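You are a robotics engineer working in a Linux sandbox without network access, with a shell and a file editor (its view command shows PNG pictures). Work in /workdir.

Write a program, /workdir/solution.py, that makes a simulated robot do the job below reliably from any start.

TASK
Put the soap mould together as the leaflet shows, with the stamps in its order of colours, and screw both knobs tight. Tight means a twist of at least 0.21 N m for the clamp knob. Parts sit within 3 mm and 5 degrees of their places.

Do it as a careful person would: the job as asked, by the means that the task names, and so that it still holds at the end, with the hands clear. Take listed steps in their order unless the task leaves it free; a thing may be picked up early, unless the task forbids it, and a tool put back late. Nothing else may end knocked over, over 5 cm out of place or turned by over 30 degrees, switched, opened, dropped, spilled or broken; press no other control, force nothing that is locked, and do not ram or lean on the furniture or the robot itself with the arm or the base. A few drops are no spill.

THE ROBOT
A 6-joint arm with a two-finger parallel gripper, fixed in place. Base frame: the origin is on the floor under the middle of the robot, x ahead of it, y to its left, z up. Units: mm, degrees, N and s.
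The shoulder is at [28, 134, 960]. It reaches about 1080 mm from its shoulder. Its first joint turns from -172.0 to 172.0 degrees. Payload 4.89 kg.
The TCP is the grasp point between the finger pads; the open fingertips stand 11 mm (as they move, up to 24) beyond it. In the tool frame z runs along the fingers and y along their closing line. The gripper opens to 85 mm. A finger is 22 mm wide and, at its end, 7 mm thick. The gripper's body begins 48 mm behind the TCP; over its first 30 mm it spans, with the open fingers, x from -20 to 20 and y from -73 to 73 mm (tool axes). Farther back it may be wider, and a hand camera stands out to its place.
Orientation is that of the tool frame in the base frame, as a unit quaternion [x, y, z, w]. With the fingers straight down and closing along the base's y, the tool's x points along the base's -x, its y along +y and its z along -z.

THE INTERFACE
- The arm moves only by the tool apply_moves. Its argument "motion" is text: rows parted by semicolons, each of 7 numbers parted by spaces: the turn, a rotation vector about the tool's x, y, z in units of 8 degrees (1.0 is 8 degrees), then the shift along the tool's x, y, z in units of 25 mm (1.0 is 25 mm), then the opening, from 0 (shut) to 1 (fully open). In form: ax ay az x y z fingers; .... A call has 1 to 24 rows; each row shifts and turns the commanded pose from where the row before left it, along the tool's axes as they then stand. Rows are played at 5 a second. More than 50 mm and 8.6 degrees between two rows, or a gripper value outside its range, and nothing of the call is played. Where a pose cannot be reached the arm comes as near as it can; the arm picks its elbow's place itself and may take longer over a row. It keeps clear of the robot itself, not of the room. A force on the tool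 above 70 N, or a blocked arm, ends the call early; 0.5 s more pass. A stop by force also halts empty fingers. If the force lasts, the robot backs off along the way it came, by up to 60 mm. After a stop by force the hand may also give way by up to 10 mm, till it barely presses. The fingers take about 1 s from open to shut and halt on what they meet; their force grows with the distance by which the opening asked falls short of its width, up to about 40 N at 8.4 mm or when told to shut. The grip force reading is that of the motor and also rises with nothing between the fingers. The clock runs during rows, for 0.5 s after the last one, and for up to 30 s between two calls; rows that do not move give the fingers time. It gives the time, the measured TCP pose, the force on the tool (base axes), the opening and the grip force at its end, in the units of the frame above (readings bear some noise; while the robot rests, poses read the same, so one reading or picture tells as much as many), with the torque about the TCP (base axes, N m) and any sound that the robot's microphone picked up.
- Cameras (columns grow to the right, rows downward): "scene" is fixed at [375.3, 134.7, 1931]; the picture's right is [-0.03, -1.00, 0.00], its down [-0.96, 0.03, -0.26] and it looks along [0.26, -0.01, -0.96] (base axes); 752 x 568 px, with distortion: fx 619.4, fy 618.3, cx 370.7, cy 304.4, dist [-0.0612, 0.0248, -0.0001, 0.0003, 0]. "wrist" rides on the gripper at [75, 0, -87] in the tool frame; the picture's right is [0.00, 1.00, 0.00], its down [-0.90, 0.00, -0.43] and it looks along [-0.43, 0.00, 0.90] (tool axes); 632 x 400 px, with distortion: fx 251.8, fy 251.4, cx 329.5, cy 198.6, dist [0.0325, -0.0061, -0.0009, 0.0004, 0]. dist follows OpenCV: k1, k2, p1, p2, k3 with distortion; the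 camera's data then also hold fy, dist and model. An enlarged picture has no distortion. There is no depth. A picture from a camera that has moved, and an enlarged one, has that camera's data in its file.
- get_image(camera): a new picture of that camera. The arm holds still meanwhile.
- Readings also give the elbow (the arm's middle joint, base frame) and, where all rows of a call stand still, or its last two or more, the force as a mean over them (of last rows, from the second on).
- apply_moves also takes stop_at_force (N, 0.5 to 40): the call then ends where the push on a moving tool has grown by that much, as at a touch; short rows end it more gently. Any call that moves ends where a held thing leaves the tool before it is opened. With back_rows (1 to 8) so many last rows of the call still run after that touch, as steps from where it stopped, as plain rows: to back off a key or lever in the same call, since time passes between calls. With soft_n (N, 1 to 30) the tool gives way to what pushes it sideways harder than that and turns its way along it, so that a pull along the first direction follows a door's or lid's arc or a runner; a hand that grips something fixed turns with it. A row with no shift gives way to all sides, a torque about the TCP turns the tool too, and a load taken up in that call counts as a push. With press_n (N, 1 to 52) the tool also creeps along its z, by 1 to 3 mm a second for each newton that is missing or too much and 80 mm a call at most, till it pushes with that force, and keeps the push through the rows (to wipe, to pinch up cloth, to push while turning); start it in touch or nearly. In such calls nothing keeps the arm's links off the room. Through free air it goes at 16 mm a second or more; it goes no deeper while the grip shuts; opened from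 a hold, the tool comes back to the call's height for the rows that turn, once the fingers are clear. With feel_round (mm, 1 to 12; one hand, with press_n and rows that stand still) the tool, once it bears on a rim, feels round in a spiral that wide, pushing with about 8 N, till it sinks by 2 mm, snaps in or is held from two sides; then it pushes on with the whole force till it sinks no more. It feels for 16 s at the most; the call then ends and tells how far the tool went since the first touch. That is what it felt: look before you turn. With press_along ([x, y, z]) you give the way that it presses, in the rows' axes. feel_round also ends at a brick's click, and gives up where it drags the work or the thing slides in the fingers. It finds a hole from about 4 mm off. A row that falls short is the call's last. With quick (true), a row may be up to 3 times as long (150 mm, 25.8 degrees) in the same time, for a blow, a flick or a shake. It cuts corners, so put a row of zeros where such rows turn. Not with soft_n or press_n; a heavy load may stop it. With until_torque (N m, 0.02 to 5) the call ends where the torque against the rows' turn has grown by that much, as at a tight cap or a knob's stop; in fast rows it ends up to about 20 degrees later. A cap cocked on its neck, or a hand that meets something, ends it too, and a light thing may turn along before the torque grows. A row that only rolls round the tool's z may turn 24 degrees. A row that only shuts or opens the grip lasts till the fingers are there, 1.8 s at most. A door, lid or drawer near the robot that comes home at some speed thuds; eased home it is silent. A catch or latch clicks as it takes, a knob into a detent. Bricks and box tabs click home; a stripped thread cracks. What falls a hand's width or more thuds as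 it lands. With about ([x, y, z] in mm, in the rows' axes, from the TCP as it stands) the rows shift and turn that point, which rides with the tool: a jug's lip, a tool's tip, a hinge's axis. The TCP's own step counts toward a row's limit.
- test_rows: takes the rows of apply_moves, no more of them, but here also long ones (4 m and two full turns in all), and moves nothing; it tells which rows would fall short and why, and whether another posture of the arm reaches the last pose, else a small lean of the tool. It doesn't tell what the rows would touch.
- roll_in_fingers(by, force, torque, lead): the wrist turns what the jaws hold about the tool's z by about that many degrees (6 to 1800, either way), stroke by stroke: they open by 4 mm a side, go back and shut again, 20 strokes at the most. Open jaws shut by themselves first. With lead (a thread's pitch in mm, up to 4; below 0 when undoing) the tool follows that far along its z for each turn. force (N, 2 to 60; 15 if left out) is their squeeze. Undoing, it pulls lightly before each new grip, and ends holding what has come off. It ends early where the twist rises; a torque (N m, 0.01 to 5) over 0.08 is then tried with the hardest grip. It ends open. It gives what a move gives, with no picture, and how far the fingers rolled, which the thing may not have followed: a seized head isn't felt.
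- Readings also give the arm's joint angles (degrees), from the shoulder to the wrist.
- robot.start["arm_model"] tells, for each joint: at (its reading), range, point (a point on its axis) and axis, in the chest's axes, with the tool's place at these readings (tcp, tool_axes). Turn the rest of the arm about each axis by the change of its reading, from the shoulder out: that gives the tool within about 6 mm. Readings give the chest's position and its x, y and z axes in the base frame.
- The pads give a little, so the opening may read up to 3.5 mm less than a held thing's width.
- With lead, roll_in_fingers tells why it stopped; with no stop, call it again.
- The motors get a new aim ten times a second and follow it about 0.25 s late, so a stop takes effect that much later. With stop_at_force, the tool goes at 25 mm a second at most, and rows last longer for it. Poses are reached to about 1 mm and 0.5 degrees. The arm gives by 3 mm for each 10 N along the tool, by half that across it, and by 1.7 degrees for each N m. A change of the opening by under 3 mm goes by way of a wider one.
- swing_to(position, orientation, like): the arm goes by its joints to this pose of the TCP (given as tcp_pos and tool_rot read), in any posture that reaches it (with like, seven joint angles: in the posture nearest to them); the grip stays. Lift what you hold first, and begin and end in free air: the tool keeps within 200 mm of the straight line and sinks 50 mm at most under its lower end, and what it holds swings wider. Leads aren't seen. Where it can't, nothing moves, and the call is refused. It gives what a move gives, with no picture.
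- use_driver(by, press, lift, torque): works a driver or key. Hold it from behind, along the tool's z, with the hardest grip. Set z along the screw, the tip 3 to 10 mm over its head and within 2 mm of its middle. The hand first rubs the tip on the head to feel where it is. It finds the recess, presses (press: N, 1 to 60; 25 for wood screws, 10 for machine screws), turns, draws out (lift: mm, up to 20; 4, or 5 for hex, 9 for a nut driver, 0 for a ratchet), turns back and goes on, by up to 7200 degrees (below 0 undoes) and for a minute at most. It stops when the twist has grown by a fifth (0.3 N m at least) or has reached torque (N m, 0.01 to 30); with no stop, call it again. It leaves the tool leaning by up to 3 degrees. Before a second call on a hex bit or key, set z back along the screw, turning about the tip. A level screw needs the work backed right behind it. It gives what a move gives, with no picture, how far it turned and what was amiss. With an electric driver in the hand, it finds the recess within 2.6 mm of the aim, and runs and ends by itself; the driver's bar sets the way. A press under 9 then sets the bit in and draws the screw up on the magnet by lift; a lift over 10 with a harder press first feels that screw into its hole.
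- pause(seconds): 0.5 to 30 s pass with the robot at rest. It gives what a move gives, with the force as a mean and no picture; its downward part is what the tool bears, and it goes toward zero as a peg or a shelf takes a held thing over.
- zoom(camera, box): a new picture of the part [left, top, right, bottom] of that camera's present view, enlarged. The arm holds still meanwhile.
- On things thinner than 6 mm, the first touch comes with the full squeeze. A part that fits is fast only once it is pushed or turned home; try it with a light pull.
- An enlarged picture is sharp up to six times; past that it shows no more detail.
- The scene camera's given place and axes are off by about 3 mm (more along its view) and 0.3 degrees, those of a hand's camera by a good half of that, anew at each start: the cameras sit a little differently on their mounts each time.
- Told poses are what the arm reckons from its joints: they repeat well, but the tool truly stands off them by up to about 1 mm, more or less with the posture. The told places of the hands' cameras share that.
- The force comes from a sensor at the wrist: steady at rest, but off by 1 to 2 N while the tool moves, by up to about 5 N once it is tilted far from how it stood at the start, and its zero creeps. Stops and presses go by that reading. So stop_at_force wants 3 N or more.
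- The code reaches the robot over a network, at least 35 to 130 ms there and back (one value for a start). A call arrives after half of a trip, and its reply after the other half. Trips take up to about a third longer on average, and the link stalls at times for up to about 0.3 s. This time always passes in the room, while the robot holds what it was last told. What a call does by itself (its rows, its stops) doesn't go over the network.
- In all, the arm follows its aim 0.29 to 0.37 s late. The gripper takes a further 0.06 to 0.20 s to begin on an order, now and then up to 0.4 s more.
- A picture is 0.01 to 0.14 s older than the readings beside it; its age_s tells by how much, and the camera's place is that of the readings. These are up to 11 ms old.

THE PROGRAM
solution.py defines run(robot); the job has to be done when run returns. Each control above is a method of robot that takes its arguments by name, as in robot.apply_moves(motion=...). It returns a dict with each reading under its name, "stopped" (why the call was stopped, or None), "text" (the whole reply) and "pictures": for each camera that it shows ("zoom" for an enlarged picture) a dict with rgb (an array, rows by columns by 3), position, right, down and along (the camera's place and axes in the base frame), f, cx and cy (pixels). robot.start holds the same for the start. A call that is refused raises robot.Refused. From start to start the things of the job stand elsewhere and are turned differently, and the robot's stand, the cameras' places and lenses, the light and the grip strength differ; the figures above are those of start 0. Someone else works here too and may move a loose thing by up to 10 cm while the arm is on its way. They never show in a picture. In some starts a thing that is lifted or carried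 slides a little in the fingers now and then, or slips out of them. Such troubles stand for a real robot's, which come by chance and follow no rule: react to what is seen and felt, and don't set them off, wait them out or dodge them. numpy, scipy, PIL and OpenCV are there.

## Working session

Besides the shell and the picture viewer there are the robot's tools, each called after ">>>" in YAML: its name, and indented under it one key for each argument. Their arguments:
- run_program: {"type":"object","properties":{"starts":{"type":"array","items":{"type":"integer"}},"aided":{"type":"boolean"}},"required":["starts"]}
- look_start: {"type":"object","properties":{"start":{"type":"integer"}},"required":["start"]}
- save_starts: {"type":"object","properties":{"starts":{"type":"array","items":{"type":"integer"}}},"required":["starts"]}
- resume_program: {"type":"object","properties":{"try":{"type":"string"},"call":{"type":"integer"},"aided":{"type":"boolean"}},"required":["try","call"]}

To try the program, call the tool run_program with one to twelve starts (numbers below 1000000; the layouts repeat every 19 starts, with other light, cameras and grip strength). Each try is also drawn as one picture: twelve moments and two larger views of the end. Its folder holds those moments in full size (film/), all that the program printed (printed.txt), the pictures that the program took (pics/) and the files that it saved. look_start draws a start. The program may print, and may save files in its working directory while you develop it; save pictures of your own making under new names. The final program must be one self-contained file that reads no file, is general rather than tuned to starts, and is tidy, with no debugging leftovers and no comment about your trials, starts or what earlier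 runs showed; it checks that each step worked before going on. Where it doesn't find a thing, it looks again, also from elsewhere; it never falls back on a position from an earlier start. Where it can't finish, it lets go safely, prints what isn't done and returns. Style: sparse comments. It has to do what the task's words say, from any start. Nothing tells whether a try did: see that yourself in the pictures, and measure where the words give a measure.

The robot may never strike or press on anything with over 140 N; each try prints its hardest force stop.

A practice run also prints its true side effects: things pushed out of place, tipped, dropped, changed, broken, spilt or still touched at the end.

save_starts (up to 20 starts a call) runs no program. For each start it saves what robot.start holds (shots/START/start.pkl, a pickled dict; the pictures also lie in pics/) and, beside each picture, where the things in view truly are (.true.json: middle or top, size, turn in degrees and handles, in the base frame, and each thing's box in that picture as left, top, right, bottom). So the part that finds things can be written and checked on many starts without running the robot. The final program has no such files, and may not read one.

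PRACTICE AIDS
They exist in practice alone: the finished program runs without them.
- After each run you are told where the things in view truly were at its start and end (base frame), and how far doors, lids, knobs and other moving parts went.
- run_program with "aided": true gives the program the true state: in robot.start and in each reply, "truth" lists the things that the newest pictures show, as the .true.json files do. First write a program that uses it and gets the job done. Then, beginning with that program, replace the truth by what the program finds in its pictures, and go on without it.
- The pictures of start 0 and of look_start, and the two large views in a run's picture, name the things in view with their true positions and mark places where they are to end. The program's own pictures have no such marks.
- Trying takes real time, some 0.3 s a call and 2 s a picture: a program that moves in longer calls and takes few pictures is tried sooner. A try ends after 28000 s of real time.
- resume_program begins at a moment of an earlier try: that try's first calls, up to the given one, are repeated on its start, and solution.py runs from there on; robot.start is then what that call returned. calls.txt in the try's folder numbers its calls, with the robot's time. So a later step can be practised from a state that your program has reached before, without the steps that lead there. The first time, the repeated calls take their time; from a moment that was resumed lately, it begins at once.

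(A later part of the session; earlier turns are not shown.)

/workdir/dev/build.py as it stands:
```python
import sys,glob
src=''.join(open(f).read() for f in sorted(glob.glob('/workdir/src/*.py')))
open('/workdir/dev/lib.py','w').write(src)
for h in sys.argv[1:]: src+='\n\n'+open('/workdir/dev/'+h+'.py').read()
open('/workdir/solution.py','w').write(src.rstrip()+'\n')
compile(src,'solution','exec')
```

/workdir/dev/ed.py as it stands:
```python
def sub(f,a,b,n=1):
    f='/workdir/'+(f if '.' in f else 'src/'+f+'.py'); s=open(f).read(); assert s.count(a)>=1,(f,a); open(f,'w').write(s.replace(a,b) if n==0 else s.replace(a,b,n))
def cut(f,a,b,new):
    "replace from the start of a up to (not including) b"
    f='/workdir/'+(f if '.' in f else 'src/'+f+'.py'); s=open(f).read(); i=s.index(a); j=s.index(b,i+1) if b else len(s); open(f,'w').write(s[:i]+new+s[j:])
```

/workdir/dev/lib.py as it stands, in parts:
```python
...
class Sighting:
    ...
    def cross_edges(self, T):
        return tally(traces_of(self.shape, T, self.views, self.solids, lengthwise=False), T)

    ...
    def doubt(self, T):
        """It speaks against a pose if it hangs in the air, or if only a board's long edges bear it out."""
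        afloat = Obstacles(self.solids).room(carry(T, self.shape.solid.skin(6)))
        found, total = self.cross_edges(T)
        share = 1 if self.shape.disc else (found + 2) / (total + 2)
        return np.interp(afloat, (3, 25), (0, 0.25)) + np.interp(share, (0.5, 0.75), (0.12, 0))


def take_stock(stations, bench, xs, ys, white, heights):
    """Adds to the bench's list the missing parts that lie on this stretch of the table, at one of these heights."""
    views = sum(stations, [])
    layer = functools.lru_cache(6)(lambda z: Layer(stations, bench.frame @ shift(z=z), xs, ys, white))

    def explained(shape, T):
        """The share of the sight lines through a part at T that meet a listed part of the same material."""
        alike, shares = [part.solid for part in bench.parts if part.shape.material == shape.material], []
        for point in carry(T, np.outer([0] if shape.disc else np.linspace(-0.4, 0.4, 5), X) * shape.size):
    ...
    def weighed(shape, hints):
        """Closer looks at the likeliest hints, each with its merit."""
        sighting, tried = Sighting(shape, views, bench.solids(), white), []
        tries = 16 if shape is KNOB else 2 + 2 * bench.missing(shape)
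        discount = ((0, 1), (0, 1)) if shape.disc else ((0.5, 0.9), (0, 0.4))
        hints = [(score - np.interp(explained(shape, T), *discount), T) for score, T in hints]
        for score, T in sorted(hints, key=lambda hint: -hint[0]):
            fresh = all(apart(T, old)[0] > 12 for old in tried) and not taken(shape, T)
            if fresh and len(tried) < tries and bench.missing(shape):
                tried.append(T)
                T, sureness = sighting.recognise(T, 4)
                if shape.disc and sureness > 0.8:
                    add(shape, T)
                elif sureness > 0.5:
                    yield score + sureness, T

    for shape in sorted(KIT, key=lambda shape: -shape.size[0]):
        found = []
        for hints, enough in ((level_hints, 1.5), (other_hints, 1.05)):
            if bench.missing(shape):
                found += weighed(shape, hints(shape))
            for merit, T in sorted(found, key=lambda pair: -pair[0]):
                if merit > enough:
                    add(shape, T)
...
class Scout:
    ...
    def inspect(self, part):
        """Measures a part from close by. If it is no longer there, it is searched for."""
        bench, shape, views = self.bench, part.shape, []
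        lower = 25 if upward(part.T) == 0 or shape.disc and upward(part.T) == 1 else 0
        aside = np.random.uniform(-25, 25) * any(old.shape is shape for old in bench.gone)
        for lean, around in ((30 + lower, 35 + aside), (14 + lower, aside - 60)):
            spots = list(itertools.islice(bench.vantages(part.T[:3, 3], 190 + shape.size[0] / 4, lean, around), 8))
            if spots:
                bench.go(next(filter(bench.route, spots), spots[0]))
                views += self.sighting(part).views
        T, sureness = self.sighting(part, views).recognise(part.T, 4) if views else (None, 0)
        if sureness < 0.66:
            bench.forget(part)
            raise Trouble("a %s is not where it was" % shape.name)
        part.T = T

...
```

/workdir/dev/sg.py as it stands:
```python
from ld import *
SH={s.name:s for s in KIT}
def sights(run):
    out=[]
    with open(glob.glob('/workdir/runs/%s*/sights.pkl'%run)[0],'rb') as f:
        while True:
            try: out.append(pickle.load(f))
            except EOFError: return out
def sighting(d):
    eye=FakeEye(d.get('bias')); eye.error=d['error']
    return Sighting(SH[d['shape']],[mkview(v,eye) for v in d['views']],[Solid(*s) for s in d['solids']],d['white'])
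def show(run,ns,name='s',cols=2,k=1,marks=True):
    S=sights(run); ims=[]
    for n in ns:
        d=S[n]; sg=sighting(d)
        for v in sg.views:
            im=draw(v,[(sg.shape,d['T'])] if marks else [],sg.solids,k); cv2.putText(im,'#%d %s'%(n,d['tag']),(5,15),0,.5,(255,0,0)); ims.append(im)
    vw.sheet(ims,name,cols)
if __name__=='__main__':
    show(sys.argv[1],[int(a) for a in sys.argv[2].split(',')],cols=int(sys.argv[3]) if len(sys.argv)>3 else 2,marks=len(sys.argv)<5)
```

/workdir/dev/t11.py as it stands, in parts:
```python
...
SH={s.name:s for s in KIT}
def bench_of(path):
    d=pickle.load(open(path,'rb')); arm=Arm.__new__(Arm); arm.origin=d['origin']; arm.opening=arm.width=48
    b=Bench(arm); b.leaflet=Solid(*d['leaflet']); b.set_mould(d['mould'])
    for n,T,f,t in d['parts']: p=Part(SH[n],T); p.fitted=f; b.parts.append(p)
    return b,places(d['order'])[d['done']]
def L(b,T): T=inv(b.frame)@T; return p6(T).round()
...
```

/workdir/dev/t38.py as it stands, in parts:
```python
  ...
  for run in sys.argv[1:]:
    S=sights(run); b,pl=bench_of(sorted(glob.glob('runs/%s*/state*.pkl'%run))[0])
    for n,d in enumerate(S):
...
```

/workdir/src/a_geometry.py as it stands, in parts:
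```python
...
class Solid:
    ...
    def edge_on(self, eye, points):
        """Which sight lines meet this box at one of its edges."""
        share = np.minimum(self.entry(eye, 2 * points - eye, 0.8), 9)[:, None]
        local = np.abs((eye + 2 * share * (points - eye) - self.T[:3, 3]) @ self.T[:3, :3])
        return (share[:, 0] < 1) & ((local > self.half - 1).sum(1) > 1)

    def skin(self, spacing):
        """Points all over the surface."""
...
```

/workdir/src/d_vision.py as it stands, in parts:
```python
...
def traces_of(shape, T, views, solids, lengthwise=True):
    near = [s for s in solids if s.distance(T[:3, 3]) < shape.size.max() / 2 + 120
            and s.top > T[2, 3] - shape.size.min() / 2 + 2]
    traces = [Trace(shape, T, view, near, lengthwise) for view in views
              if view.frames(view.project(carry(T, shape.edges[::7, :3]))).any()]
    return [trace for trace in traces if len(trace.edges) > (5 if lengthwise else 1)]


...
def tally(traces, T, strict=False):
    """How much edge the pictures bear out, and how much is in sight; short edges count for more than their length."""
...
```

```bash
cd /workdir && cat src/a_geometry.py src/b_kit.py; ls runs | tail -40
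```

```text
"""Assembles the soap mould from its leaflet. Units: mm, degrees, N; poses are 4 x 4 matrices."""
import functools
import itertools

import cv2
import numpy as np
from scipy import ndimage, optimize
from scipy.spatial.transform import Rotation

X, Y, Z = np.eye(3)


class Trouble(Exception):
    """A step went wrong in a way that a new look and a new try may mend."""


class Jam(Trouble):
    """A part was offered to its place and did not go in."""


# ---------------------------------------------------------------- poses

def unit(v):
    return v / (np.linalg.norm(v, axis=-1, keepdims=True) + 1e-12)


def pose(rotation, position):
    T = np.eye(4)
    T[:3, :3], T[:3, 3] = rotation, position
    return T


def shift(x=0.0, y=0.0, z=0.0):
    return pose(np.eye(3), (x, y, z))


def turn(axis, degrees):
    return pose(cv2.Rodrigues(np.radians(degrees) * np.asarray(axis, float))[0], 0)


def twist(step):
    """The pose of a shift and a rotation vector in degrees."""
    return shift(*step[:3]) @ turn(step[3:], 1)


def inv(T):
    return pose(T[:3, :3].T, -T[:3, :3].T @ T[:3, 3])


def carry(T, points):
    return np.asarray(points, float) @ T[:3, :3].T + T[:3, 3]


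def gap(A, B):
    """Shift and rotation vector from A to B, in A's axes."""
    D = inv(A) @ B
    return np.r_[D[:3, 3], Rotation.from_matrix(D[:3, :3]).as_rotvec(degrees=True)]


def apart(A, B):
    step = gap(A, B)
    return np.linalg.norm(step[:3]), np.linalg.norm(step[3:])


def angle(u, v):
    return np.degrees(np.arccos(np.clip(unit(u) @ unit(v), -1, 1)))


def bearing(v):
    return np.degrees(np.arctan2(v[1], v[0]))


def swing(u, v):
    """The shortest turn that takes direction u to v."""
    axis = np.cross(u, v)
    return turn(unit(axis) if np.linalg.norm(axis) > 1e-9 else X, angle(u, v))


def about(point, T):
    return shift(*point) @ T @ shift(*-np.asarray(point, float))


def raised(T, height):
    return shift(z=height) @ T


def downward(position, heading, pitch=0.0):
    """A tool pose with the fingers down and the camera's side toward the heading."""
    return shift(*position) @ turn(Z, heading) @ turn(X, 180) @ turn(Y, pitch)


class Solid:
    """A box, or a cylinder round its own z."""

    def __init__(self, T, half, disc=False):
        self.T, self.half, self.disc = T, np.asarray(half, float), disc

    @property
    def top(self):
        return self.T[2, 3] + np.abs(self.T[2, :3]) @ self.half

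    def moved(self, T):
        return Solid(T @ self.T, self.half, self.disc)

    def distance(self, points):
        local = np.abs((points - self.T[:3, 3]) @ self.T[:3, :3])
        if self.disc:
            over = np.stack([np.hypot(local[..., 0], local[..., 1]), local[..., 2]], -1) - self.half[1:]
        else:
            over = local - self.half
        return np.sqrt((np.maximum(over, 0) ** 2).sum(-1)) + np.minimum(over.max(-1), 0)

    def entry(self, start, end, grow=0.0):
        """The share of the way from start to end at which a line enters; over 1 if it does not."""
        local, way = (start - self.T[:3, 3]) @ self.T[:3, :3], (end - start) @ self.T[:3, :3] + 1e-9
        half = self.half * ((0.85, 0.85, 1) if self.disc else 1) + grow
        a, b = (-half - local) / way, (half - local) / way
        enter, leave = np.minimum(a, b).max(-1), np.maximum(a, b).min(-1)
        return np.where((enter < leave) & (leave > 0), enter, np.inf)

    def hides(self, eye, points, grow=0.0):
        return self.entry(eye, points, grow) < 1

    def edge_on(self, eye, points):
        """Which sight lines meet this box at one of its edges."""
        share = np.minimum(self.entry(eye, 2 * points - eye, 0.8), 9)[:, None]
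        local = np.abs((eye + 2 * share * (points - eye) - self.T[:3, 3]) @ self.T[:3, :3])
        return (share[:, 0] < 1) & ((local > self.half - 1).sum(1) > 1)

    def skin(self, spacing):
        """Points all over the surface."""
        axes = [np.linspace(-h, h, int(np.ceil(2 * h / spacing)) + 1) for h in self.half]
        grid = np.stack(np.meshgrid(*axes, indexing="ij"), -1).reshape(-1, 3)
        grid = grid[(np.abs(grid) >= self.half - 1e-6).any(1)]
        if self.disc:
            grid[:, :2] *= np.minimum(1, self.half[0] / (np.hypot(*grid[:, :2].T) + 1e-9))[:, None]
        return carry(self.T, grid)


def block(xs, ys, zs, disc=False):
    low, high = np.sort([xs, ys, zs], axis=1).T
    return Solid(shift(*(low + high) / 2), (high - low) / 2, disc)


class Obstacles:
    def __init__(self, solids):
        self.solids = solids
        self.poses, self.halves = np.array([s.T for s in solids]), np.array([s.half for s in solids])

    def room(self, points, radii=0.0):
        """The least distance to some balls, counted up to 30 mm."""
        middle = (points.min(0) + points.max(0)) / 2
        spread = (np.linalg.norm(points - middle, axis=1) + radii).max()
        local = np.einsum("ni,nij->nj", middle - self.poses[:, :3, 3], self.poses[:, :3, :3])
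        bounds = np.linalg.norm(np.maximum(np.abs(local) - self.halves, 0), axis=1) - spread
        least = 30.0
        for index in np.argsort(bounds):
            if bounds[index] > least or least < -3:
                break
            least = min(least, (self.solids[index].distance(points) - radii).min())
        return least

    def ground(self, points, depth=120.0):
        """The height of the first surface under each point."""
        middle, spread = points.mean(0), np.ptp(points, axis=0).max()
        shares = [solid.entry(points, points - depth * Z, -1.2)
                  for solid in self.solids if solid.distance(middle) < spread + depth]
        return points[:, 2] + 1.2 - depth * np.clip(np.min(shares + [np.ones(len(points))], axis=0), 0, 1)


# ---------------------------------------------------------------- the kit
# The mould's frame lies in the middle of the base's top face, x pointing away from the red mark.
# A part's frame lies in its middle, x along its length, z up as it is fitted, slots toward +y.

MAT, TABLE = -18.0, -27.0
MAT_X, MAT_Y = (-238.0, 118.0), (-449.0, 449.0)
TABLE_X, TABLE_Y = (-278.0, 575.0), (-660.0, 660.0)
WALL_TOP = 40.0
STUD_Y, STUD_TOP = 139.0, 68.5
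RACK_X, RACK_HEIGHT = (-105, -15), 13.0
RACK_SLOTS = {215: 11, 259: 11, 302: 5, 341: 5, 380: 5, 419: 5}  # places along y and widths
BENCH_HEIGHT = 740.0
HUES = {"green": 125, "blue": 220, "yellow": 47, "pink": 348}
MATERIALS = {  # hue, saturation and value, with the leaflet's paper at 200
    "green": ((105, 155), (0.22, 1), (40, 999)), "blue": ((205, 235), (0.36, 1), (40, 999)),
    "yellow": ((43, 62), (0.47, 1), (70, 999)), "pink": ((315, 359), (0.17, 0.55), (70, 999)),
    "brown": ((10, 29), (0.17, 0.62), (45, 190)), "wood": ((28, 45), (0.14, 0.55), (115, 999)),
    "white": ((0, 360), (0, 0.14), (150, 999)), "black": ((0, 360), (0, 0.5), (0, 72)),
    "brass": ((33, 43), (0.64, 1), (60, 999))}


def edge(a, b, normal_1, normal_2, spacing=4.0):
    """Rows of point, direction and the normals of the two faces that meet there."""
    a, b = np.asarray(a, float), np.asarray(b, float)
    length = np.linalg.norm(b - a)
    margin = min(1.5, 0.3 * length) / length
    share = np.linspace(margin, 1 - margin, max(3, int(length / spacing)))[:, None]
    return np.hstack([a + share * (b - a), np.tile(np.r_[unit(b - a), normal_1, normal_2], (len(share), 1))])


def ring(centre, radius, slopes=(90, 90), count=24, lobes=0.0):
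    """A round edge between two faces whose normals rise by these slopes."""
    turns = np.arange(count) * 2 * np.pi / count

    def rim(t):
        return (radius - lobes * (1 + np.cos(8 * t)))[:, None] * np.c_[np.cos(t), np.sin(t), 0 * t]

    along = unit(rim(turns + 1e-3) - rim(turns - 1e-3))
    normals = [np.cos(slope) * np.cross(along, Z) + np.sin(slope) * Z for slope in np.radians(slopes)]
    return np.hstack([centre + rim(turns), along, *normals])


def marking(xs, ys, spacing=4.0):
    corners = [(xs[i], ys[j], 0) for i, j in ((0, 0), (1, 0), (1, 1), (0, 1))]
    return [edge(a, b, Z, Z, spacing) for a, b in zip(corners, corners[1:] + corners[:1])]


def prism(outline, depth, axes=(X, Y, Z)):
    """The edges of a counter-clockwise outline drawn out along the third axis."""
    u, v, w = axes
    corners = [a * u + b * v for a, b in outline]
    lines = []
    for a, b, c in zip(corners, corners[1:] + corners[:1], corners[2:] + corners[:2]):
        normal, following = unit(np.cross(b - a, w)), unit(np.cross(c - b, w))
        for face in (w, -w):
            lines.append(edge(a + face * depth / 2, b + face * depth / 2, face, normal))
        if np.cross(normal, following) @ w > 0:
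            lines.append(edge(b - w * depth / 2, b + w * depth / 2, normal, following))
    return lines


def slotted(length, width, slots, depth, flipped=False):
    """A rectangle with slots, given as (place, width), in its upper side."""
    outline = [(-length / 2, -width / 2), (length / 2, -width / 2), (length / 2, width / 2)]
    for place, size in sorted(slots, reverse=True):
        outline += [(place + size / 2, width / 2), (place + size / 2, width / 2 - depth),
                    (place - size / 2, width / 2 - depth), (place - size / 2, width / 2)]
    outline.append((-length / 2, width / 2))
    return [(-a, -b) for a, b in outline] if flipped else outline


class Shape:
    def __init__(self, name, size, lines, material, twins=(), disc=False, waist=0.0):
        self.name, self.size, self.material = name, np.array(size, float), material
        self.edges = np.vstack(lines)
        self.line = np.concatenate([[i] * len(rows) for i, rows in enumerate(lines)])
        self.twins = [np.eye(4)] + list(twins)  # turns that leave it the same
        self.flips = [np.eye(4), shift(z=2 * waist) @ turn(X, 180)]  # turns that leave it nearly the same
        self.disc, self.thin = disc, size[1] < 6
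        self.solid = self.body = Solid(np.eye(4), self.size / 2, disc)  # the body hides its own far edges

    def stray(self, A, B):
        """How far any corner moves from one pose to the other."""
        corners = self.solid.skin(400)
        return np.linalg.norm(carry(A, corners) - carry(B, corners), axis=1).max()


def wall(name, size, slots):
    lines = prism(slotted(size[0], size[1], slots, 4), size[2])
    return Shape(name, size, lines, "wood", [turn(Y, 180)])


def divider(name, length, places, from_below):
    outline = slotted(length, 40, [(place, 4.5) for place in places], 20, from_below)
    return Shape(name, (length, 4, 40), prism(outline, 4, (X, Z, -Y)), "white", [turn(Z, 180)])


def clamp_bar():
    lines = prism(slotted(185.4, 19.5, [(0, 169.5)], 7.5, True), 36, (X, Z, -Y))
    lines += [ring(9.75 * Z, 4.85), ring(-2.25 * Z, 4.85, (-90, -90))]
    bar = Shape("clamp bar", (185.4, 36, 19.5), lines, "brown", [turn(Z, 180)], waist=3.75)
    bar.body = block((-92.7, 92.7), (-18, 18), (-2.25, 9.75))
    bar.flips += [turn(X, 180), shift(z=3.75) @ turn(X, 180)]
    return bar


def stamp(colour):
    lines = [ring(4.5 * Z, 17, (90, 0), 48), ring(-6 * Z, 17, (-90, 0), 48)]
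    return Shape(colour + " stamp", (34, 34, 12), lines, colour, [turn(Z, a) for a in range(15, 360, 15)], True, -0.75)


def knob():
    lines = [ring(9 * Z, 6.05), ring(9 * Z, 4.3), ring(-9 * Z, 4.3, (-90, -90)), ring(-9 * Z, 11.25, (0, -90), 40)]
    lines += [ring(z * Z, radius, slopes, 64, 0.96) for z, radius, slopes in (
        (8.9, 14.6, (90, 45)), (7.3, 16, (45, 0)), (-4.7, 16, (0, -45)), (-6.3, 14.6, (-45, -90)))]
    return Shape("knob", (32, 32, 18), lines, "black brass", [turn(Z, a) for a in range(45, 360, 45)], True, 1.3)


def mould_base():
    lines = marking((-97.9, 97.9), (-164.8, 164.8), 8) + marking((-97.9, -87.9), (-59.4, 59.4))[:3]
    for x in (-78, 78):
        lines += marking((x - 6.1, x + 6.1), (-155.6, 155.6), 8)
    lines += [ring((x, y, 6.45), 3, count=16) for x, y in PEGS]
    lines += [ring((0, y, STUD_TOP), 3, count=16) for y in (-STUD_Y, STUD_Y)]
    base = Shape("base", (196, 330, 18), lines, "wood")
    base.solid = base.body = block((-98, 98), (-165, 165), (MAT, 0))
    return base


def leaflet_pose(x, y, yaw):
    """The leaflet standing with the middle of its foot at x, y; its own x runs to the right, its y up."""
    return shift(x, y, TABLE + 5) @ turn(Z, yaw - 90) @ turn(X, 60) @ shift(y=148.5)


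PEGS = [(x, y) for x in (37, -37) for y in (90, 30, -30, -90)]  # in the leaflet's reading order
SIDE = wall("mould side", (309.4, 12, 45), [(-123, 10.5), (-60, 4.5), (0, 4.5), (60, 4.5), (123, 10.5)])
END = wall("mould end", (151, 10, 40), [(0, 4.5)])
LONG = divider("long divider", 243, (-60, 0, 60), False)
SHORT = divider("short divider", 151, (0,), True)
BOARDS = (SIDE, END, LONG, SHORT)
BAR, KNOB, BASE = clamp_bar(), knob(), mould_base()
STAMPS = {colour: stamp(colour) for colour in HUES}
LEAFLET = Shape("leaflet", (420, 297, 2), marking((-210, 210), (-148.5, 148.5), 10), "white")
LEAFLET_ROOM = block((-290, 290), (-150, 170), (-200, 35)).moved(leaflet_pose(150, 0, 0))  # where the leaflet may stand
KIT = {SIDE: 2, END: 2, LONG: 1, SHORT: 3, BAR: 2, KNOB: 2, **{shape: 2 for shape in STAMPS.values()}}


class Place:
    """Where a part belongs, and how far above that it meets its peg, slot or stud.

    A board goes in corner first. tipping holds its roll and pitch, how far short of the slot's corner it starts,
    along and across, and how far it is pushed against the slot's end.
    """

    def __init__(self, shape, T, mouth, tipping=None):
        self.shape, self.T, self.mouth, self.tipping = shape, T, mouth, tipping


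def places(order):
    """The leaflet's steps, given its order of colours."""
    return ([Place(STAMPS[colour], shift(x, y, 6), 6.5) for colour, (x, y) in zip(order, PEGS)]
            + [Place(SIDE, shift(78 * s, 0, 17.5) @ turn(Z, 90 * s), 5, (8, 1, 1.8, 1.8, 1)) for s in (1, -1)]
            + [Place(END, shift(0, 123 * s, 20) @ turn(Z, 90 + 90 * s), 40, (8, 2, 1.2, 1.8, 0.7)) for s in (1, -1)]
            + [Place(LONG, shift(0, 0, 20) @ turn(Z, 90), 40, (10, 1.3, 1.5, 1.6, 1))]
            + [Place(SHORT, shift(0, y, 20), 40, (10, 2, 1.2, 1.6, 0.7)) for y in (0, 60, -60)]
            + [Place(BAR, shift(0, STUD_Y * s, 42.25), STUD_TOP - 40) for s in (1, -1)]
            + [Place(KNOB, shift(0, STUD_Y * s, 61), STUD_TOP - 52) for s in (1, -1)])


def surroundings():
    """The table and the walls round it."""
    return ([block(TABLE_X, TABLE_Y, (TABLE - 60, TABLE)), block((TABLE_X[1] + 10, 800), (-800, 800), (-800, 1500))]
            + [block((-1500, 800), (sign * 672, sign * 900), (-800, 1500)) for sign in (-1, 1)])


def fixtures():
    """The mat, the base and the rack, in the mould's frame."""
    solids = [block(MAT_X, MAT_Y, (TABLE - 5, MAT)), BASE.solid]
    for sign in (-1, 1):
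        solids.append(block((-4, 4), (sign * STUD_Y - 4, sign * STUD_Y + 4), (0, STUD_TOP), True))
        solids += [block((x * 74, x * 111), (sign * 140, sign * 178), (MAT, MAT + 10)) for x in (-1, 1)]
    solids += [block((x - 3.5, x + 3.5), (y - 3.5, y + 3.5), (0, 6.5), True) for x, y in PEGS]
    for x, (y, slot), s in itertools.product(RACK_X, RACK_SLOTS.items(), (-1, 1)):
        solids.append(block((x - 8, x + 8), (y + s * slot / 2, y + s * (slot / 2 + 7)), (MAT, MAT + RACK_HEIGHT)))
    return solids


037_start221
037_start222
037_start223
037_start225
037_start226
037_start227
038_start229
038_start230
038_start232
038_start234
038_start235
038_start237
038_start238
038_start240
038_start241
038_start242
038_start244
038_start246
039_start229
039_start230
039_start232
039_start234
039_start235
039_start237
039_start238
039_start240
039_start241
039_start242
039_start244
039_start246
040_start230
040_start232
040_start234
040_start235
040_start237
040_start238
040_start240
040_start241
040_start242
040_start246
```

```bash
cd /workdir && cat > dev/t39.py <<'EOF'
from t11 import *
from sg import sights, sighting
for run in sys.argv[1:]:
    try: S=sights(run)
    except Exception as e: print(run,'none'); continue
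    b,pl=bench_of(sorted(glob.glob('runs/%s*/state*.pkl'%run))[0])
    for n,d in enumerate(S):
        if SH[d['shape']].disc or d['tag'] not in ('inspect','weighed','take_stock'): continue
        sg=sighting(d); T=d['T']
        f0,t0=tally(traces_of(sg.shape,T,sg.views,sg.solids),T); a=(f0+1.5)/(t0+3)
        if a<0.62: continue
        fc,tc=sg.cross_edges(T)
        print(run,n,d['tag'][:4],d['shape'].replace(' ','_'),' '.join('%4d'%v for v in L(b,T)),'| %.2f %.2f %.1f'%(a,(fc+2)/(tc+2),tc),flush=True)
EOF
ls runs/040_start230 runs/034_* | head -40; (timeout 500 ./py dev/t39.py 040_start230 040_start232 040_start234 040_start235 040_start237 > v/x1.txt 2>&1 &  timeout 500 ./py dev/t39.py 040_start238 040_start240 040_start241 040_start242 040_start246 > v/x2.txt 2>&1; wait); wc -l v/x?.txt; cat v/x1.txt v/x2.txt | awk '$(NF-2)<0.9 || $(NF-1)<0.88'
```

```text
runs/034_start190:
calls.txt
film
film.png
log.txt
pics
printed.txt
sights.pkl
solution.py
state00.pkl
state01.pkl
state02.pkl
state03.pkl
state04.pkl
state05.pkl
state06.pkl
state07.pkl
state08.pkl
state09.pkl
state10.pkl
state11.pkl
state12.pkl
state13.pkl
state14.pkl
state15.pkl
state16.pkl
state17.pkl
state18.pkl
state19.pkl

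runs/034_start191:
calls.txt
film
film.png
log.txt
pics
printed.txt
sights.pkl
solution.py
state00.pkl
  146 v/x1.txt
  117 v/x2.txt
  263 total
040_start230 57 weig mould_end  -87  -42   56   -4    0  -90 | 0.77 0.71 38.7
040_start230 58 weig mould_end   11  111   28   63    1 -127 | 0.67 0.71 63.8
040_start230 59 weig mould_end   86  -17   54 -160   -3  -91 | 0.74 0.59 22.2
040_start230 60 weig mould_end  104  -57   16  -92   -1   88 | 0.72 0.64 14.9
040_start230 61 weig mould_end  -87  -12   56 -176   -1   90 | 0.79 0.66 38.4
040_start230 62 weig mould_end  -87   53   56 -176    1   90 | 0.81 0.68 29.8
040_start230 63 weig mould_end  117  294   -3 -152  -15  -98 | 0.73 0.68 27.5
040_start230 65 insp mould_end  -92  -14   53 -178    0   90 | 0.77 0.69 21.9
040_start230 67 insp mould_end  -84  -11   52 -176    0   90 | 0.78 0.66 23.3
040_start230 69 insp mould_end  -87  -11   51   -2    0   90 | 0.78 0.61 26.5
040_start230 71 insp mould_end  -90  -10   52   -3   -1   90 | 0.78 0.71 23.3
040_start230 73 insp mould_end  -89  -27   51   -3    0   90 | 0.77 0.74 22.4
040_start230 75 insp mould_end  -83  -25   50 -175    0   90 | 0.78 0.67 23.3
040_start230 77 insp mould_end  -84  -38   47   -1    0   90 | 0.77 0.69 22.9
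040_start230 79 insp mould_end  -84  -39   48   -1    2   90 | 0.79 0.70 28.2
040_start230 81 insp mould_end  -85  -56   47   -1    0   90 | 0.78 0.74 22.5
040_start230 83 insp mould_end  -84  -69   49   -1   -2   90 | 0.85 0.68 22.7
040_start230 85 insp mould_end  -84  -72   60   -1    0   90 | 0.79 0.64 26.6
040_start230 87 insp mould_end  -85  -79   66   -1    0   90 | 0.77 0.64 22.9
040_start230 88 weig mould_end  -94   82    0    3   -1  -90 | 0.82 0.74 41.5
040_start230 89 weig mould_end   10 -161   -3  178   -1    0 | 0.70 0.76 12.8
040_start230 91 weig mould_end -101   62   63   -5   -1   90 | 0.76 0.60 54.7
040_start230 92 weig mould_end  -95   73   19   -8   -2   90 | 0.80 0.67 56.0
040_start230 93 weig mould_end -239 -119   64   19    0   90 | 0.68 0.62 27.7
040_start230 94 weig mould_end -256 -238   53 -164   -6   88 | 0.65 0.67 34.5
040_start230 95 weig mould_end -276  -42   -8  -18   -1  -90 | 0.71 0.67 23.0
040_start230 96 insp mould_end  -94   61   26 -179    2   90 | 0.82 0.69 18.3
040_start232 44 weig mould_side  -96   -5    5  -11    0   90 | 0.66 0.42 79.9
040_start232 45 weig mould_side -101    3   17   -8   -2   91 | 0.66 0.44 87.1
040_start232 46 weig mould_side  -90    4    4   -5    1  -89 | 0.68 0.47 55.9
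040_start234 44 insp mould_side -148    0    5 -179    0   90 | 0.85 0.96 71.9
040_start234 58 weig mould_end  -89  -43   55    1    0  -90 | 0.80 0.70 40.6
040_start234 59 weig mould_end  -19  154   -4    1    0  106 | 0.79 0.75 33.7
040_start234 60 weig mould_end   47   70   29    6   -1  -90 | 0.67 0.64 27.6
040_start234 119 weig clamp_bar   47  -34   34   88    0  175 | 0.76 0.74 32.6
040_start234 121 weig clamp_bar   31  -35   59   80    0  175 | 0.76 0.72 33.8
040_start234 122 weig clamp_bar   32  -20   59   90    1  174 | 0.66 0.71 34.5
040_start234 123 weig clamp_bar   47  -43   42 -180    0  174 | 0.76 0.78 50.8
040_start234 124 weig clamp_bar   23   23  113  179    2   -1 | 0.68 0.79 48.7
040_start234 125 weig clamp_bar  -89  -39   56  -81    0   90 | 0.63 0.53 46.9
040_start234 126 weig clamp_bar   23  -40   43    0    0   -5 | 0.79 0.69 38.5
040_start234 127 insp clamp_bar   47  -43   42  180    0  175 | 0.78 0.74 46.9
040_start234 131 insp clamp_bar  161 -311   67  -98   90  -53 | 0.81 0.86 50.0
040_start234 135 insp clamp_bar  160 -310  -20    0    2  -89 | 0.85 0.81 25.6
040_start234 141 insp clamp_bar  -13 -427   -8    0    0  178 | 0.93 0.84 32.9
040_start235 79 weig mould_end   -8  132   44  -87    0    0 | 0.62 0.64 29.2
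040_start235 80 weig mould_end   -9   58   31    0    1   -8 | 0.63 0.56 25.7
040_start235 81 weig mould_end  -92   87   19  175    0  -90 | 0.68 0.52 41.5
040_start235 82 weig mould_end  -90   83    2    4    1  -90 | 0.70 0.49 29.9
040_start235 83 weig mould_end  -92   45   24 -174    1   90 | 0.75 0.48 27.1
040_start235 84 weig mould_end  -89   63   32 -180    4   89 | 0.64 0.54 37.9
040_start235 85 weig mould_end   23  -14  100  159   -1   90 | 0.63 0.53 18.0
040_start235 86 weig mould_end    2   61   44 -142   21    7 | 0.63 0.62 50.6
040_start235 88 weig mould_end  -94  -83    0    5    0  -90 | 0.74 0.56 27.2
040_start235 89 weig mould_end   -5  144   13   95    3  180 | 0.63 0.68 25.7
040_start235 91 weig mould_end  -10  142   44  -90    0  180 | 0.66 0.72 34.0
040_start235 96 weig mould_end   11  147  -22   90    0    0 | 0.77 0.65 4.0
040_start235 97 weig mould_end  -15   52   29 -179   -2    3 | 0.63 0.65 78.5
040_start235 98 weig mould_end  -11  139   13  -91    0  180 | 0.72 0.82 47.9
040_start235 100 weig mould_end  126  159  -29 -147   -2  -91 | 0.64 0.42 12.8
040_start235 105 weig mould_end   12  145   -7  -85    0    0 | 0.88 1.00 0.0
040_start235 120 weig mould_end  -20  118   84 -122    3    1 | 0.68 0.61 40.5
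040_start235 123 weig mould_end  -13   46   27    5    0 -166 | 0.64 0.68 21.9
040_start235 124 weig mould_end  -90  -43   60    1    0  -90 | 0.67 0.57 41.8
040_start235 128 weig mould_end  -10  147    4 -126    0    0 | 0.76 0.71 34.1
040_start235 131 insp mould_end  -10  146    4 -120    0    0 | 0.82 0.64 8.1
040_start235 132 insp mould_end   -8  147    3 -121    0    0 | 0.79 0.59 6.7
040_start235 133 weig mould_end   -3  146   -7  -85    0    0 | 0.88 1.00 0.0
040_start235 135 weig mould_end  -90  -35   65    2    1  -90 | 0.66 0.60 45.3
040_start235 136 weig mould_end   -8  134   60    4    1 -180 | 0.70 0.65 47.5
040_start235 139 weig mould_end   -8  145    4 -114    0    0 | 0.78 0.59 16.1
040_start235 141 insp mould_end    7  146    4   59    0    0 | 0.82 0.66 12.3
040_start235 142 insp mould_end    7  147    8 -129    0    0 | 0.85 0.70 10.3
040_start235 143 insp mould_end    5  145    5 -118    0    0 | 0.83 0.67 8.1
040_start235 144 insp mould_end    6  146    3 -121    0    0 | 0.85 0.67 8.5
040_start235 145 insp mould_end    5  146    4 -121    0    0 | 0.83 0.60 6.3
040_start235 146 insp mould_end    6  149    4 -129    0    0 | 0.80 0.75 10.5
040_start235 147 insp mould_end    5  146    5 -121    0    0 | 0.86 0.72 7.3
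040_start237 54 weig mould_end  -88  -45   56 -179    0  -90 | 0.77 0.60 41.0
040_start237 55 weig mould_end  -89   99   57 -178    0   90 | 0.73 0.57 28.1
040_start237 56 weig mould_end  -36  147   45  -81    0 -104 | 0.67 0.77 31.9
040_start237 93 weig short_divider   -8    7   30    2    1 -180 | 0.75 0.67 20.5
040_start237 94 weig short_divider  -71  178   33  176    1  179 | 0.68 0.55 38.9
040_start238 94 weig short_divider   -6   13   60 -180    0    0 | 0.65 0.69 33.5
040_start238 95 weig short_divider   -9  -42   76  -12   -1   91 | 0.70 0.56 15.1
040_start238 96 weig short_divider   -5    0  108    3    1    1 | 0.63 0.75 28.9
040_start238 98 weig short_divider    1  -48   30 -111  -75 -152 | 0.73 0.73 22.6
040_start238 101 weig short_divider  187 -151    1   12   -4  -87 | 0.78 0.71 41.0
040_start238 102 weig short_divider  183 -146   18   11    2  -86 | 0.76 0.62 47.2
040_start238 103 weig short_divider  169   84   11  -14  -11   97 | 0.70 0.65 54.0
040_start238 104 weig short_divider  172 -110   58   13   -3  -86 | 0.71 0.75 59.1
040_start238 107 insp short_divider  170   87    8   -6    0   94 | 0.63 0.45 14.6
040_start238 108 weig short_divider   -3   63   -4 -177   -6 -180 | 0.88 1.00 0.0
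040_start238 109 weig short_divider    6   67   61    1   -2 -179 | 0.78 0.81 21.3
040_start238 110 weig short_divider    1  -23   61   -3   -1  -90 | 0.74 0.57 23.2
040_start238 111 weig short_divider  172   95  -13   -6    3   93 | 0.72 0.65 14.9
040_start238 113 weig short_divider  177   26    2   57   75  -30 | 0.69 0.70 31.9
040_start238 114 weig short_divider    4   66   44   -1   15    0 | 0.75 0.87 12.8
040_start238 126 weig clamp_bar   -1   38   34   90    0    0 | 0.64 0.60 31.8
040_start238 128 weig clamp_bar   -7   18  -13 -174   -1    1 | 0.73 0.83 10.7
040_start240 43 weig mould_side  -60    9    9  -92    1  180 | 0.70 0.61 30.7
040_start240 79 weig long_divider  136  -51   -6   -8    0  -87 | 0.65 0.61 20.8
040_start240 110 insp short_divider  -60  419    2    0    0    0 | 0.91 0.86 17.7
040_start240 116 insp clamp_bar    0 -350   -8    0    0    0 | 0.94 0.86 31.9
040_start241 51 weig mould_side   73   -1   22  169    0   90 | 0.63 0.38 80.8
040_start241 107 weig short_divider  -58  403   32   -3    0  180 | 0.65 0.60 19.5
040_start241 108 weig short_divider  -43  371   29   -7    0 -180 | 0.68 0.50 14.4
040_start241 109 weig short_divider  -65  375   15    1    0    0 | 0.63 0.52 21.8
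040_start241 143 weig clamp_bar    0 -196  -15   92    0  177 | 0.67 0.64 26.7
040_start242 45 insp mould_side -255 -140   -4    0    0  -88 | 0.86 1.00 56.5
040_start246 55 weig mould_side  -85   -5    3   -5    0  -90 | 0.63 0.48 76.1
040_start246 56 weig mould_side  -89    2   21   -8    1  -90 | 0.68 0.45 83.4
```

```bash
cd /workdir && cat > dev/e1.py <<'EOF'
from ed import *
cut('a_geometry','    def edge_on(','    def skin(','')
sub('f_find','''        share = 1 if self.shape.disc else (found + 2) / (total + 2)
        return np.interp(afloat, (3, 25), (0, 0.25)) + np.interp(share, (0.5, 0.75), (0.12, 0))''',
'''        share = 1 if self.shape.disc else (found + 1.3) / (total + 2)
        return np.interp(afloat, (3, 25), (0, 0.25)) + np.interp(share, (0.6, 0.82), (0.18, 0))''')
sub('f_find','''                elif sureness > 0.5:
                    yield score + sureness, T''','''                elif sureness > 0.48:
                    yield sureness + score / 3, T''')
sub('f_find','((level_hints, 1.5), (other_hints, 1.05))','((level_hints, 1.07), (other_hints, 0.66))')
sub('h_job','''        if sureness < 0.66:
            bench.forget''','''        if sureness < np.interp(part.failures, (2, 6), (0.64, 0.8)):
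            bench.forget''')
EOF
cat dev/ed.py; ./py dev/e1.py && python dev/build.py log && cat dev/hooks/log.py 2>/dev/null || ls dev | head -100; cat dev/sg.py dev/t11.py
```

```text
def sub(f,a,b,n=1):
    f='/workdir/'+(f if '.' in f else 'src/'+f+'.py'); s=open(f).read(); assert s.count(a)>=1,(f,a); open(f,'w').write(s.replace(a,b) if n==0 else s.replace(a,b,n))
def cut(f,a,b,new):
    "replace from the start of a up to (not including) b"
    f='/workdir/'+(f if '.' in f else 'src/'+f+'.py'); s=open(f).read(); i=s.index(a); j=s.index(b,i+1) if b else len(s); open(f,'w').write(s[:i]+new+s[j:])
build.py
cal.pkl
cal10.pkl
collect.py
drop.py
dropx.py
e1.py
e2.py
e3.py
e4.py
e5.py
e6.py
ed.py
ex_head.py
exh.py
exi.py
fast.py
flip.py
holds.py
ld.py
leaf.pkl
lf.sh
lg.sh
lib.py
log.py
m1.py
m2.py
meas.py
mem.py
pushes.py
r.py
sg.py
st_bars.pkl
st_cal.pkl
st_ends.pkl
st_knob.pkl
st_long.pkl
st_shorts.pkl
st_side.pkl
st_sides.pkl
stock19.pkl
stock20.pkl
stock21.pkl
stock22.pkl
stock23.pkl
stock24.pkl
stock25.pkl
stock26.pkl
stock27.pkl
stock28.pkl
stock29.pkl
stock30.pkl
stock31.pkl
stock32.pkl
stock33.pkl
stock34.pkl
stock35.pkl
stock36.pkl
stock37.pkl
t1.py
t10.py
t11.py
t12.py
t13.py
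t14.py
t15.py
t16.py
t17.py
t18.py
t19.py
t2.py
t20.py
t21.py
t22.py
t23.py
t24.py
t25.py
t26.py
t27.py
t28.py
t3.py
t30.py
t31.py
t32.py
t33.py
t34.py
t35.py
t36.py
t37.py
t38.py
t39.py
t4.py
t5.py
t6.py
t7.py
t8.py
t9.py
tmp.pkl
tmp.py
tmp2.pkl
from ld import *
SH={s.name:s for s in KIT}
def sights(run):
    out=[]
    with open(glob.glob('/workdir/runs/%s*/sights.pkl'%run)[0],'rb') as f:
        while True:
            try: out.append(pickle.load(f))
            except EOFError: return out
def sighting(d):
    eye=FakeEye(d.get('bias')); eye.error=d['error']
    return Sighting(SH[d['shape']],[mkview(v,eye) for v in d['views']],[Solid(*s) for s in d['solids']],d['white'])
def show(run,ns,name='s',cols=2,k=1,marks=True):
    S=sights(run); ims=[]
    for n in ns:
        d=S[n]; sg=sighting(d)
        for v in sg.views:
            im=draw(v,[(sg.shape,d['T'])] if marks else [],sg.solids,k); cv2.putText(im,'#%d %s'%(n,d['tag']),(5,15),0,.5,(255,0,0)); ims.append(im)
    vw.sheet(ims,name,cols)
if __name__=='__main__':
    show(sys.argv[1],[int(a) for a in sys.argv[2].split(',')],cols=int(sys.argv[3]) if len(sys.argv)>3 else 2,marks=len(sys.argv)<5)
from ld import *
SH={s.name:s for s in KIT}
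def bench_of(path):
    d=pickle.load(open(path,'rb')); arm=Arm.__new__(Arm); arm.origin=d['origin']; arm.opening=arm.width=48
    b=Bench(arm); b.leaflet=Solid(*d['leaflet']); b.set_mould(d['mould'])
    for n,T,f,t in d['parts']: p=Part(SH[n],T); p.fitted=f; b.parts.append(p)
    return b,places(d['order'])[d['done']]
def L(b,T): T=inv(b.frame)@T; return p6(T).round()
def chain(b,p,pl):
    for k in range(6):
        t=time.time(); m=Planner(b,p,pl).next_move()
        if not m: print('  NONE',round(time.time()-t)); return
        print('  ','F' if m.final else 'stage','c%.1f'%m.cost,'hold',m.grip.hold[:3,3].round(),'play',m.grip.play,'sh',m.grip.shallow,'tool',L(b,m.start@inv(m.grip.hold))[3:],'->',L(b,m.end@inv(m.grip.hold))[3:],'part',L(b,m.end),round(time.time()-t),'s')
        p.T=m.end
        if m.final: return
if __name__=='__main__':
  for st in ('021_start49/state13','021_start49/state15','021_start49/state12','021_start46/state14'):
    b,pl=bench_of('runs/%s.pkl'%st); p=[p for p in b.parts if p.shape is pl.shape and not p.fitted][0]; print(st,pl.shape.name); chain(b,p,pl)
    p.T=b.frame@shift(-170,240,MAT+2)@turn(Z,20)@turn(X,90); print(' flat'); chain(b,p,pl)
```

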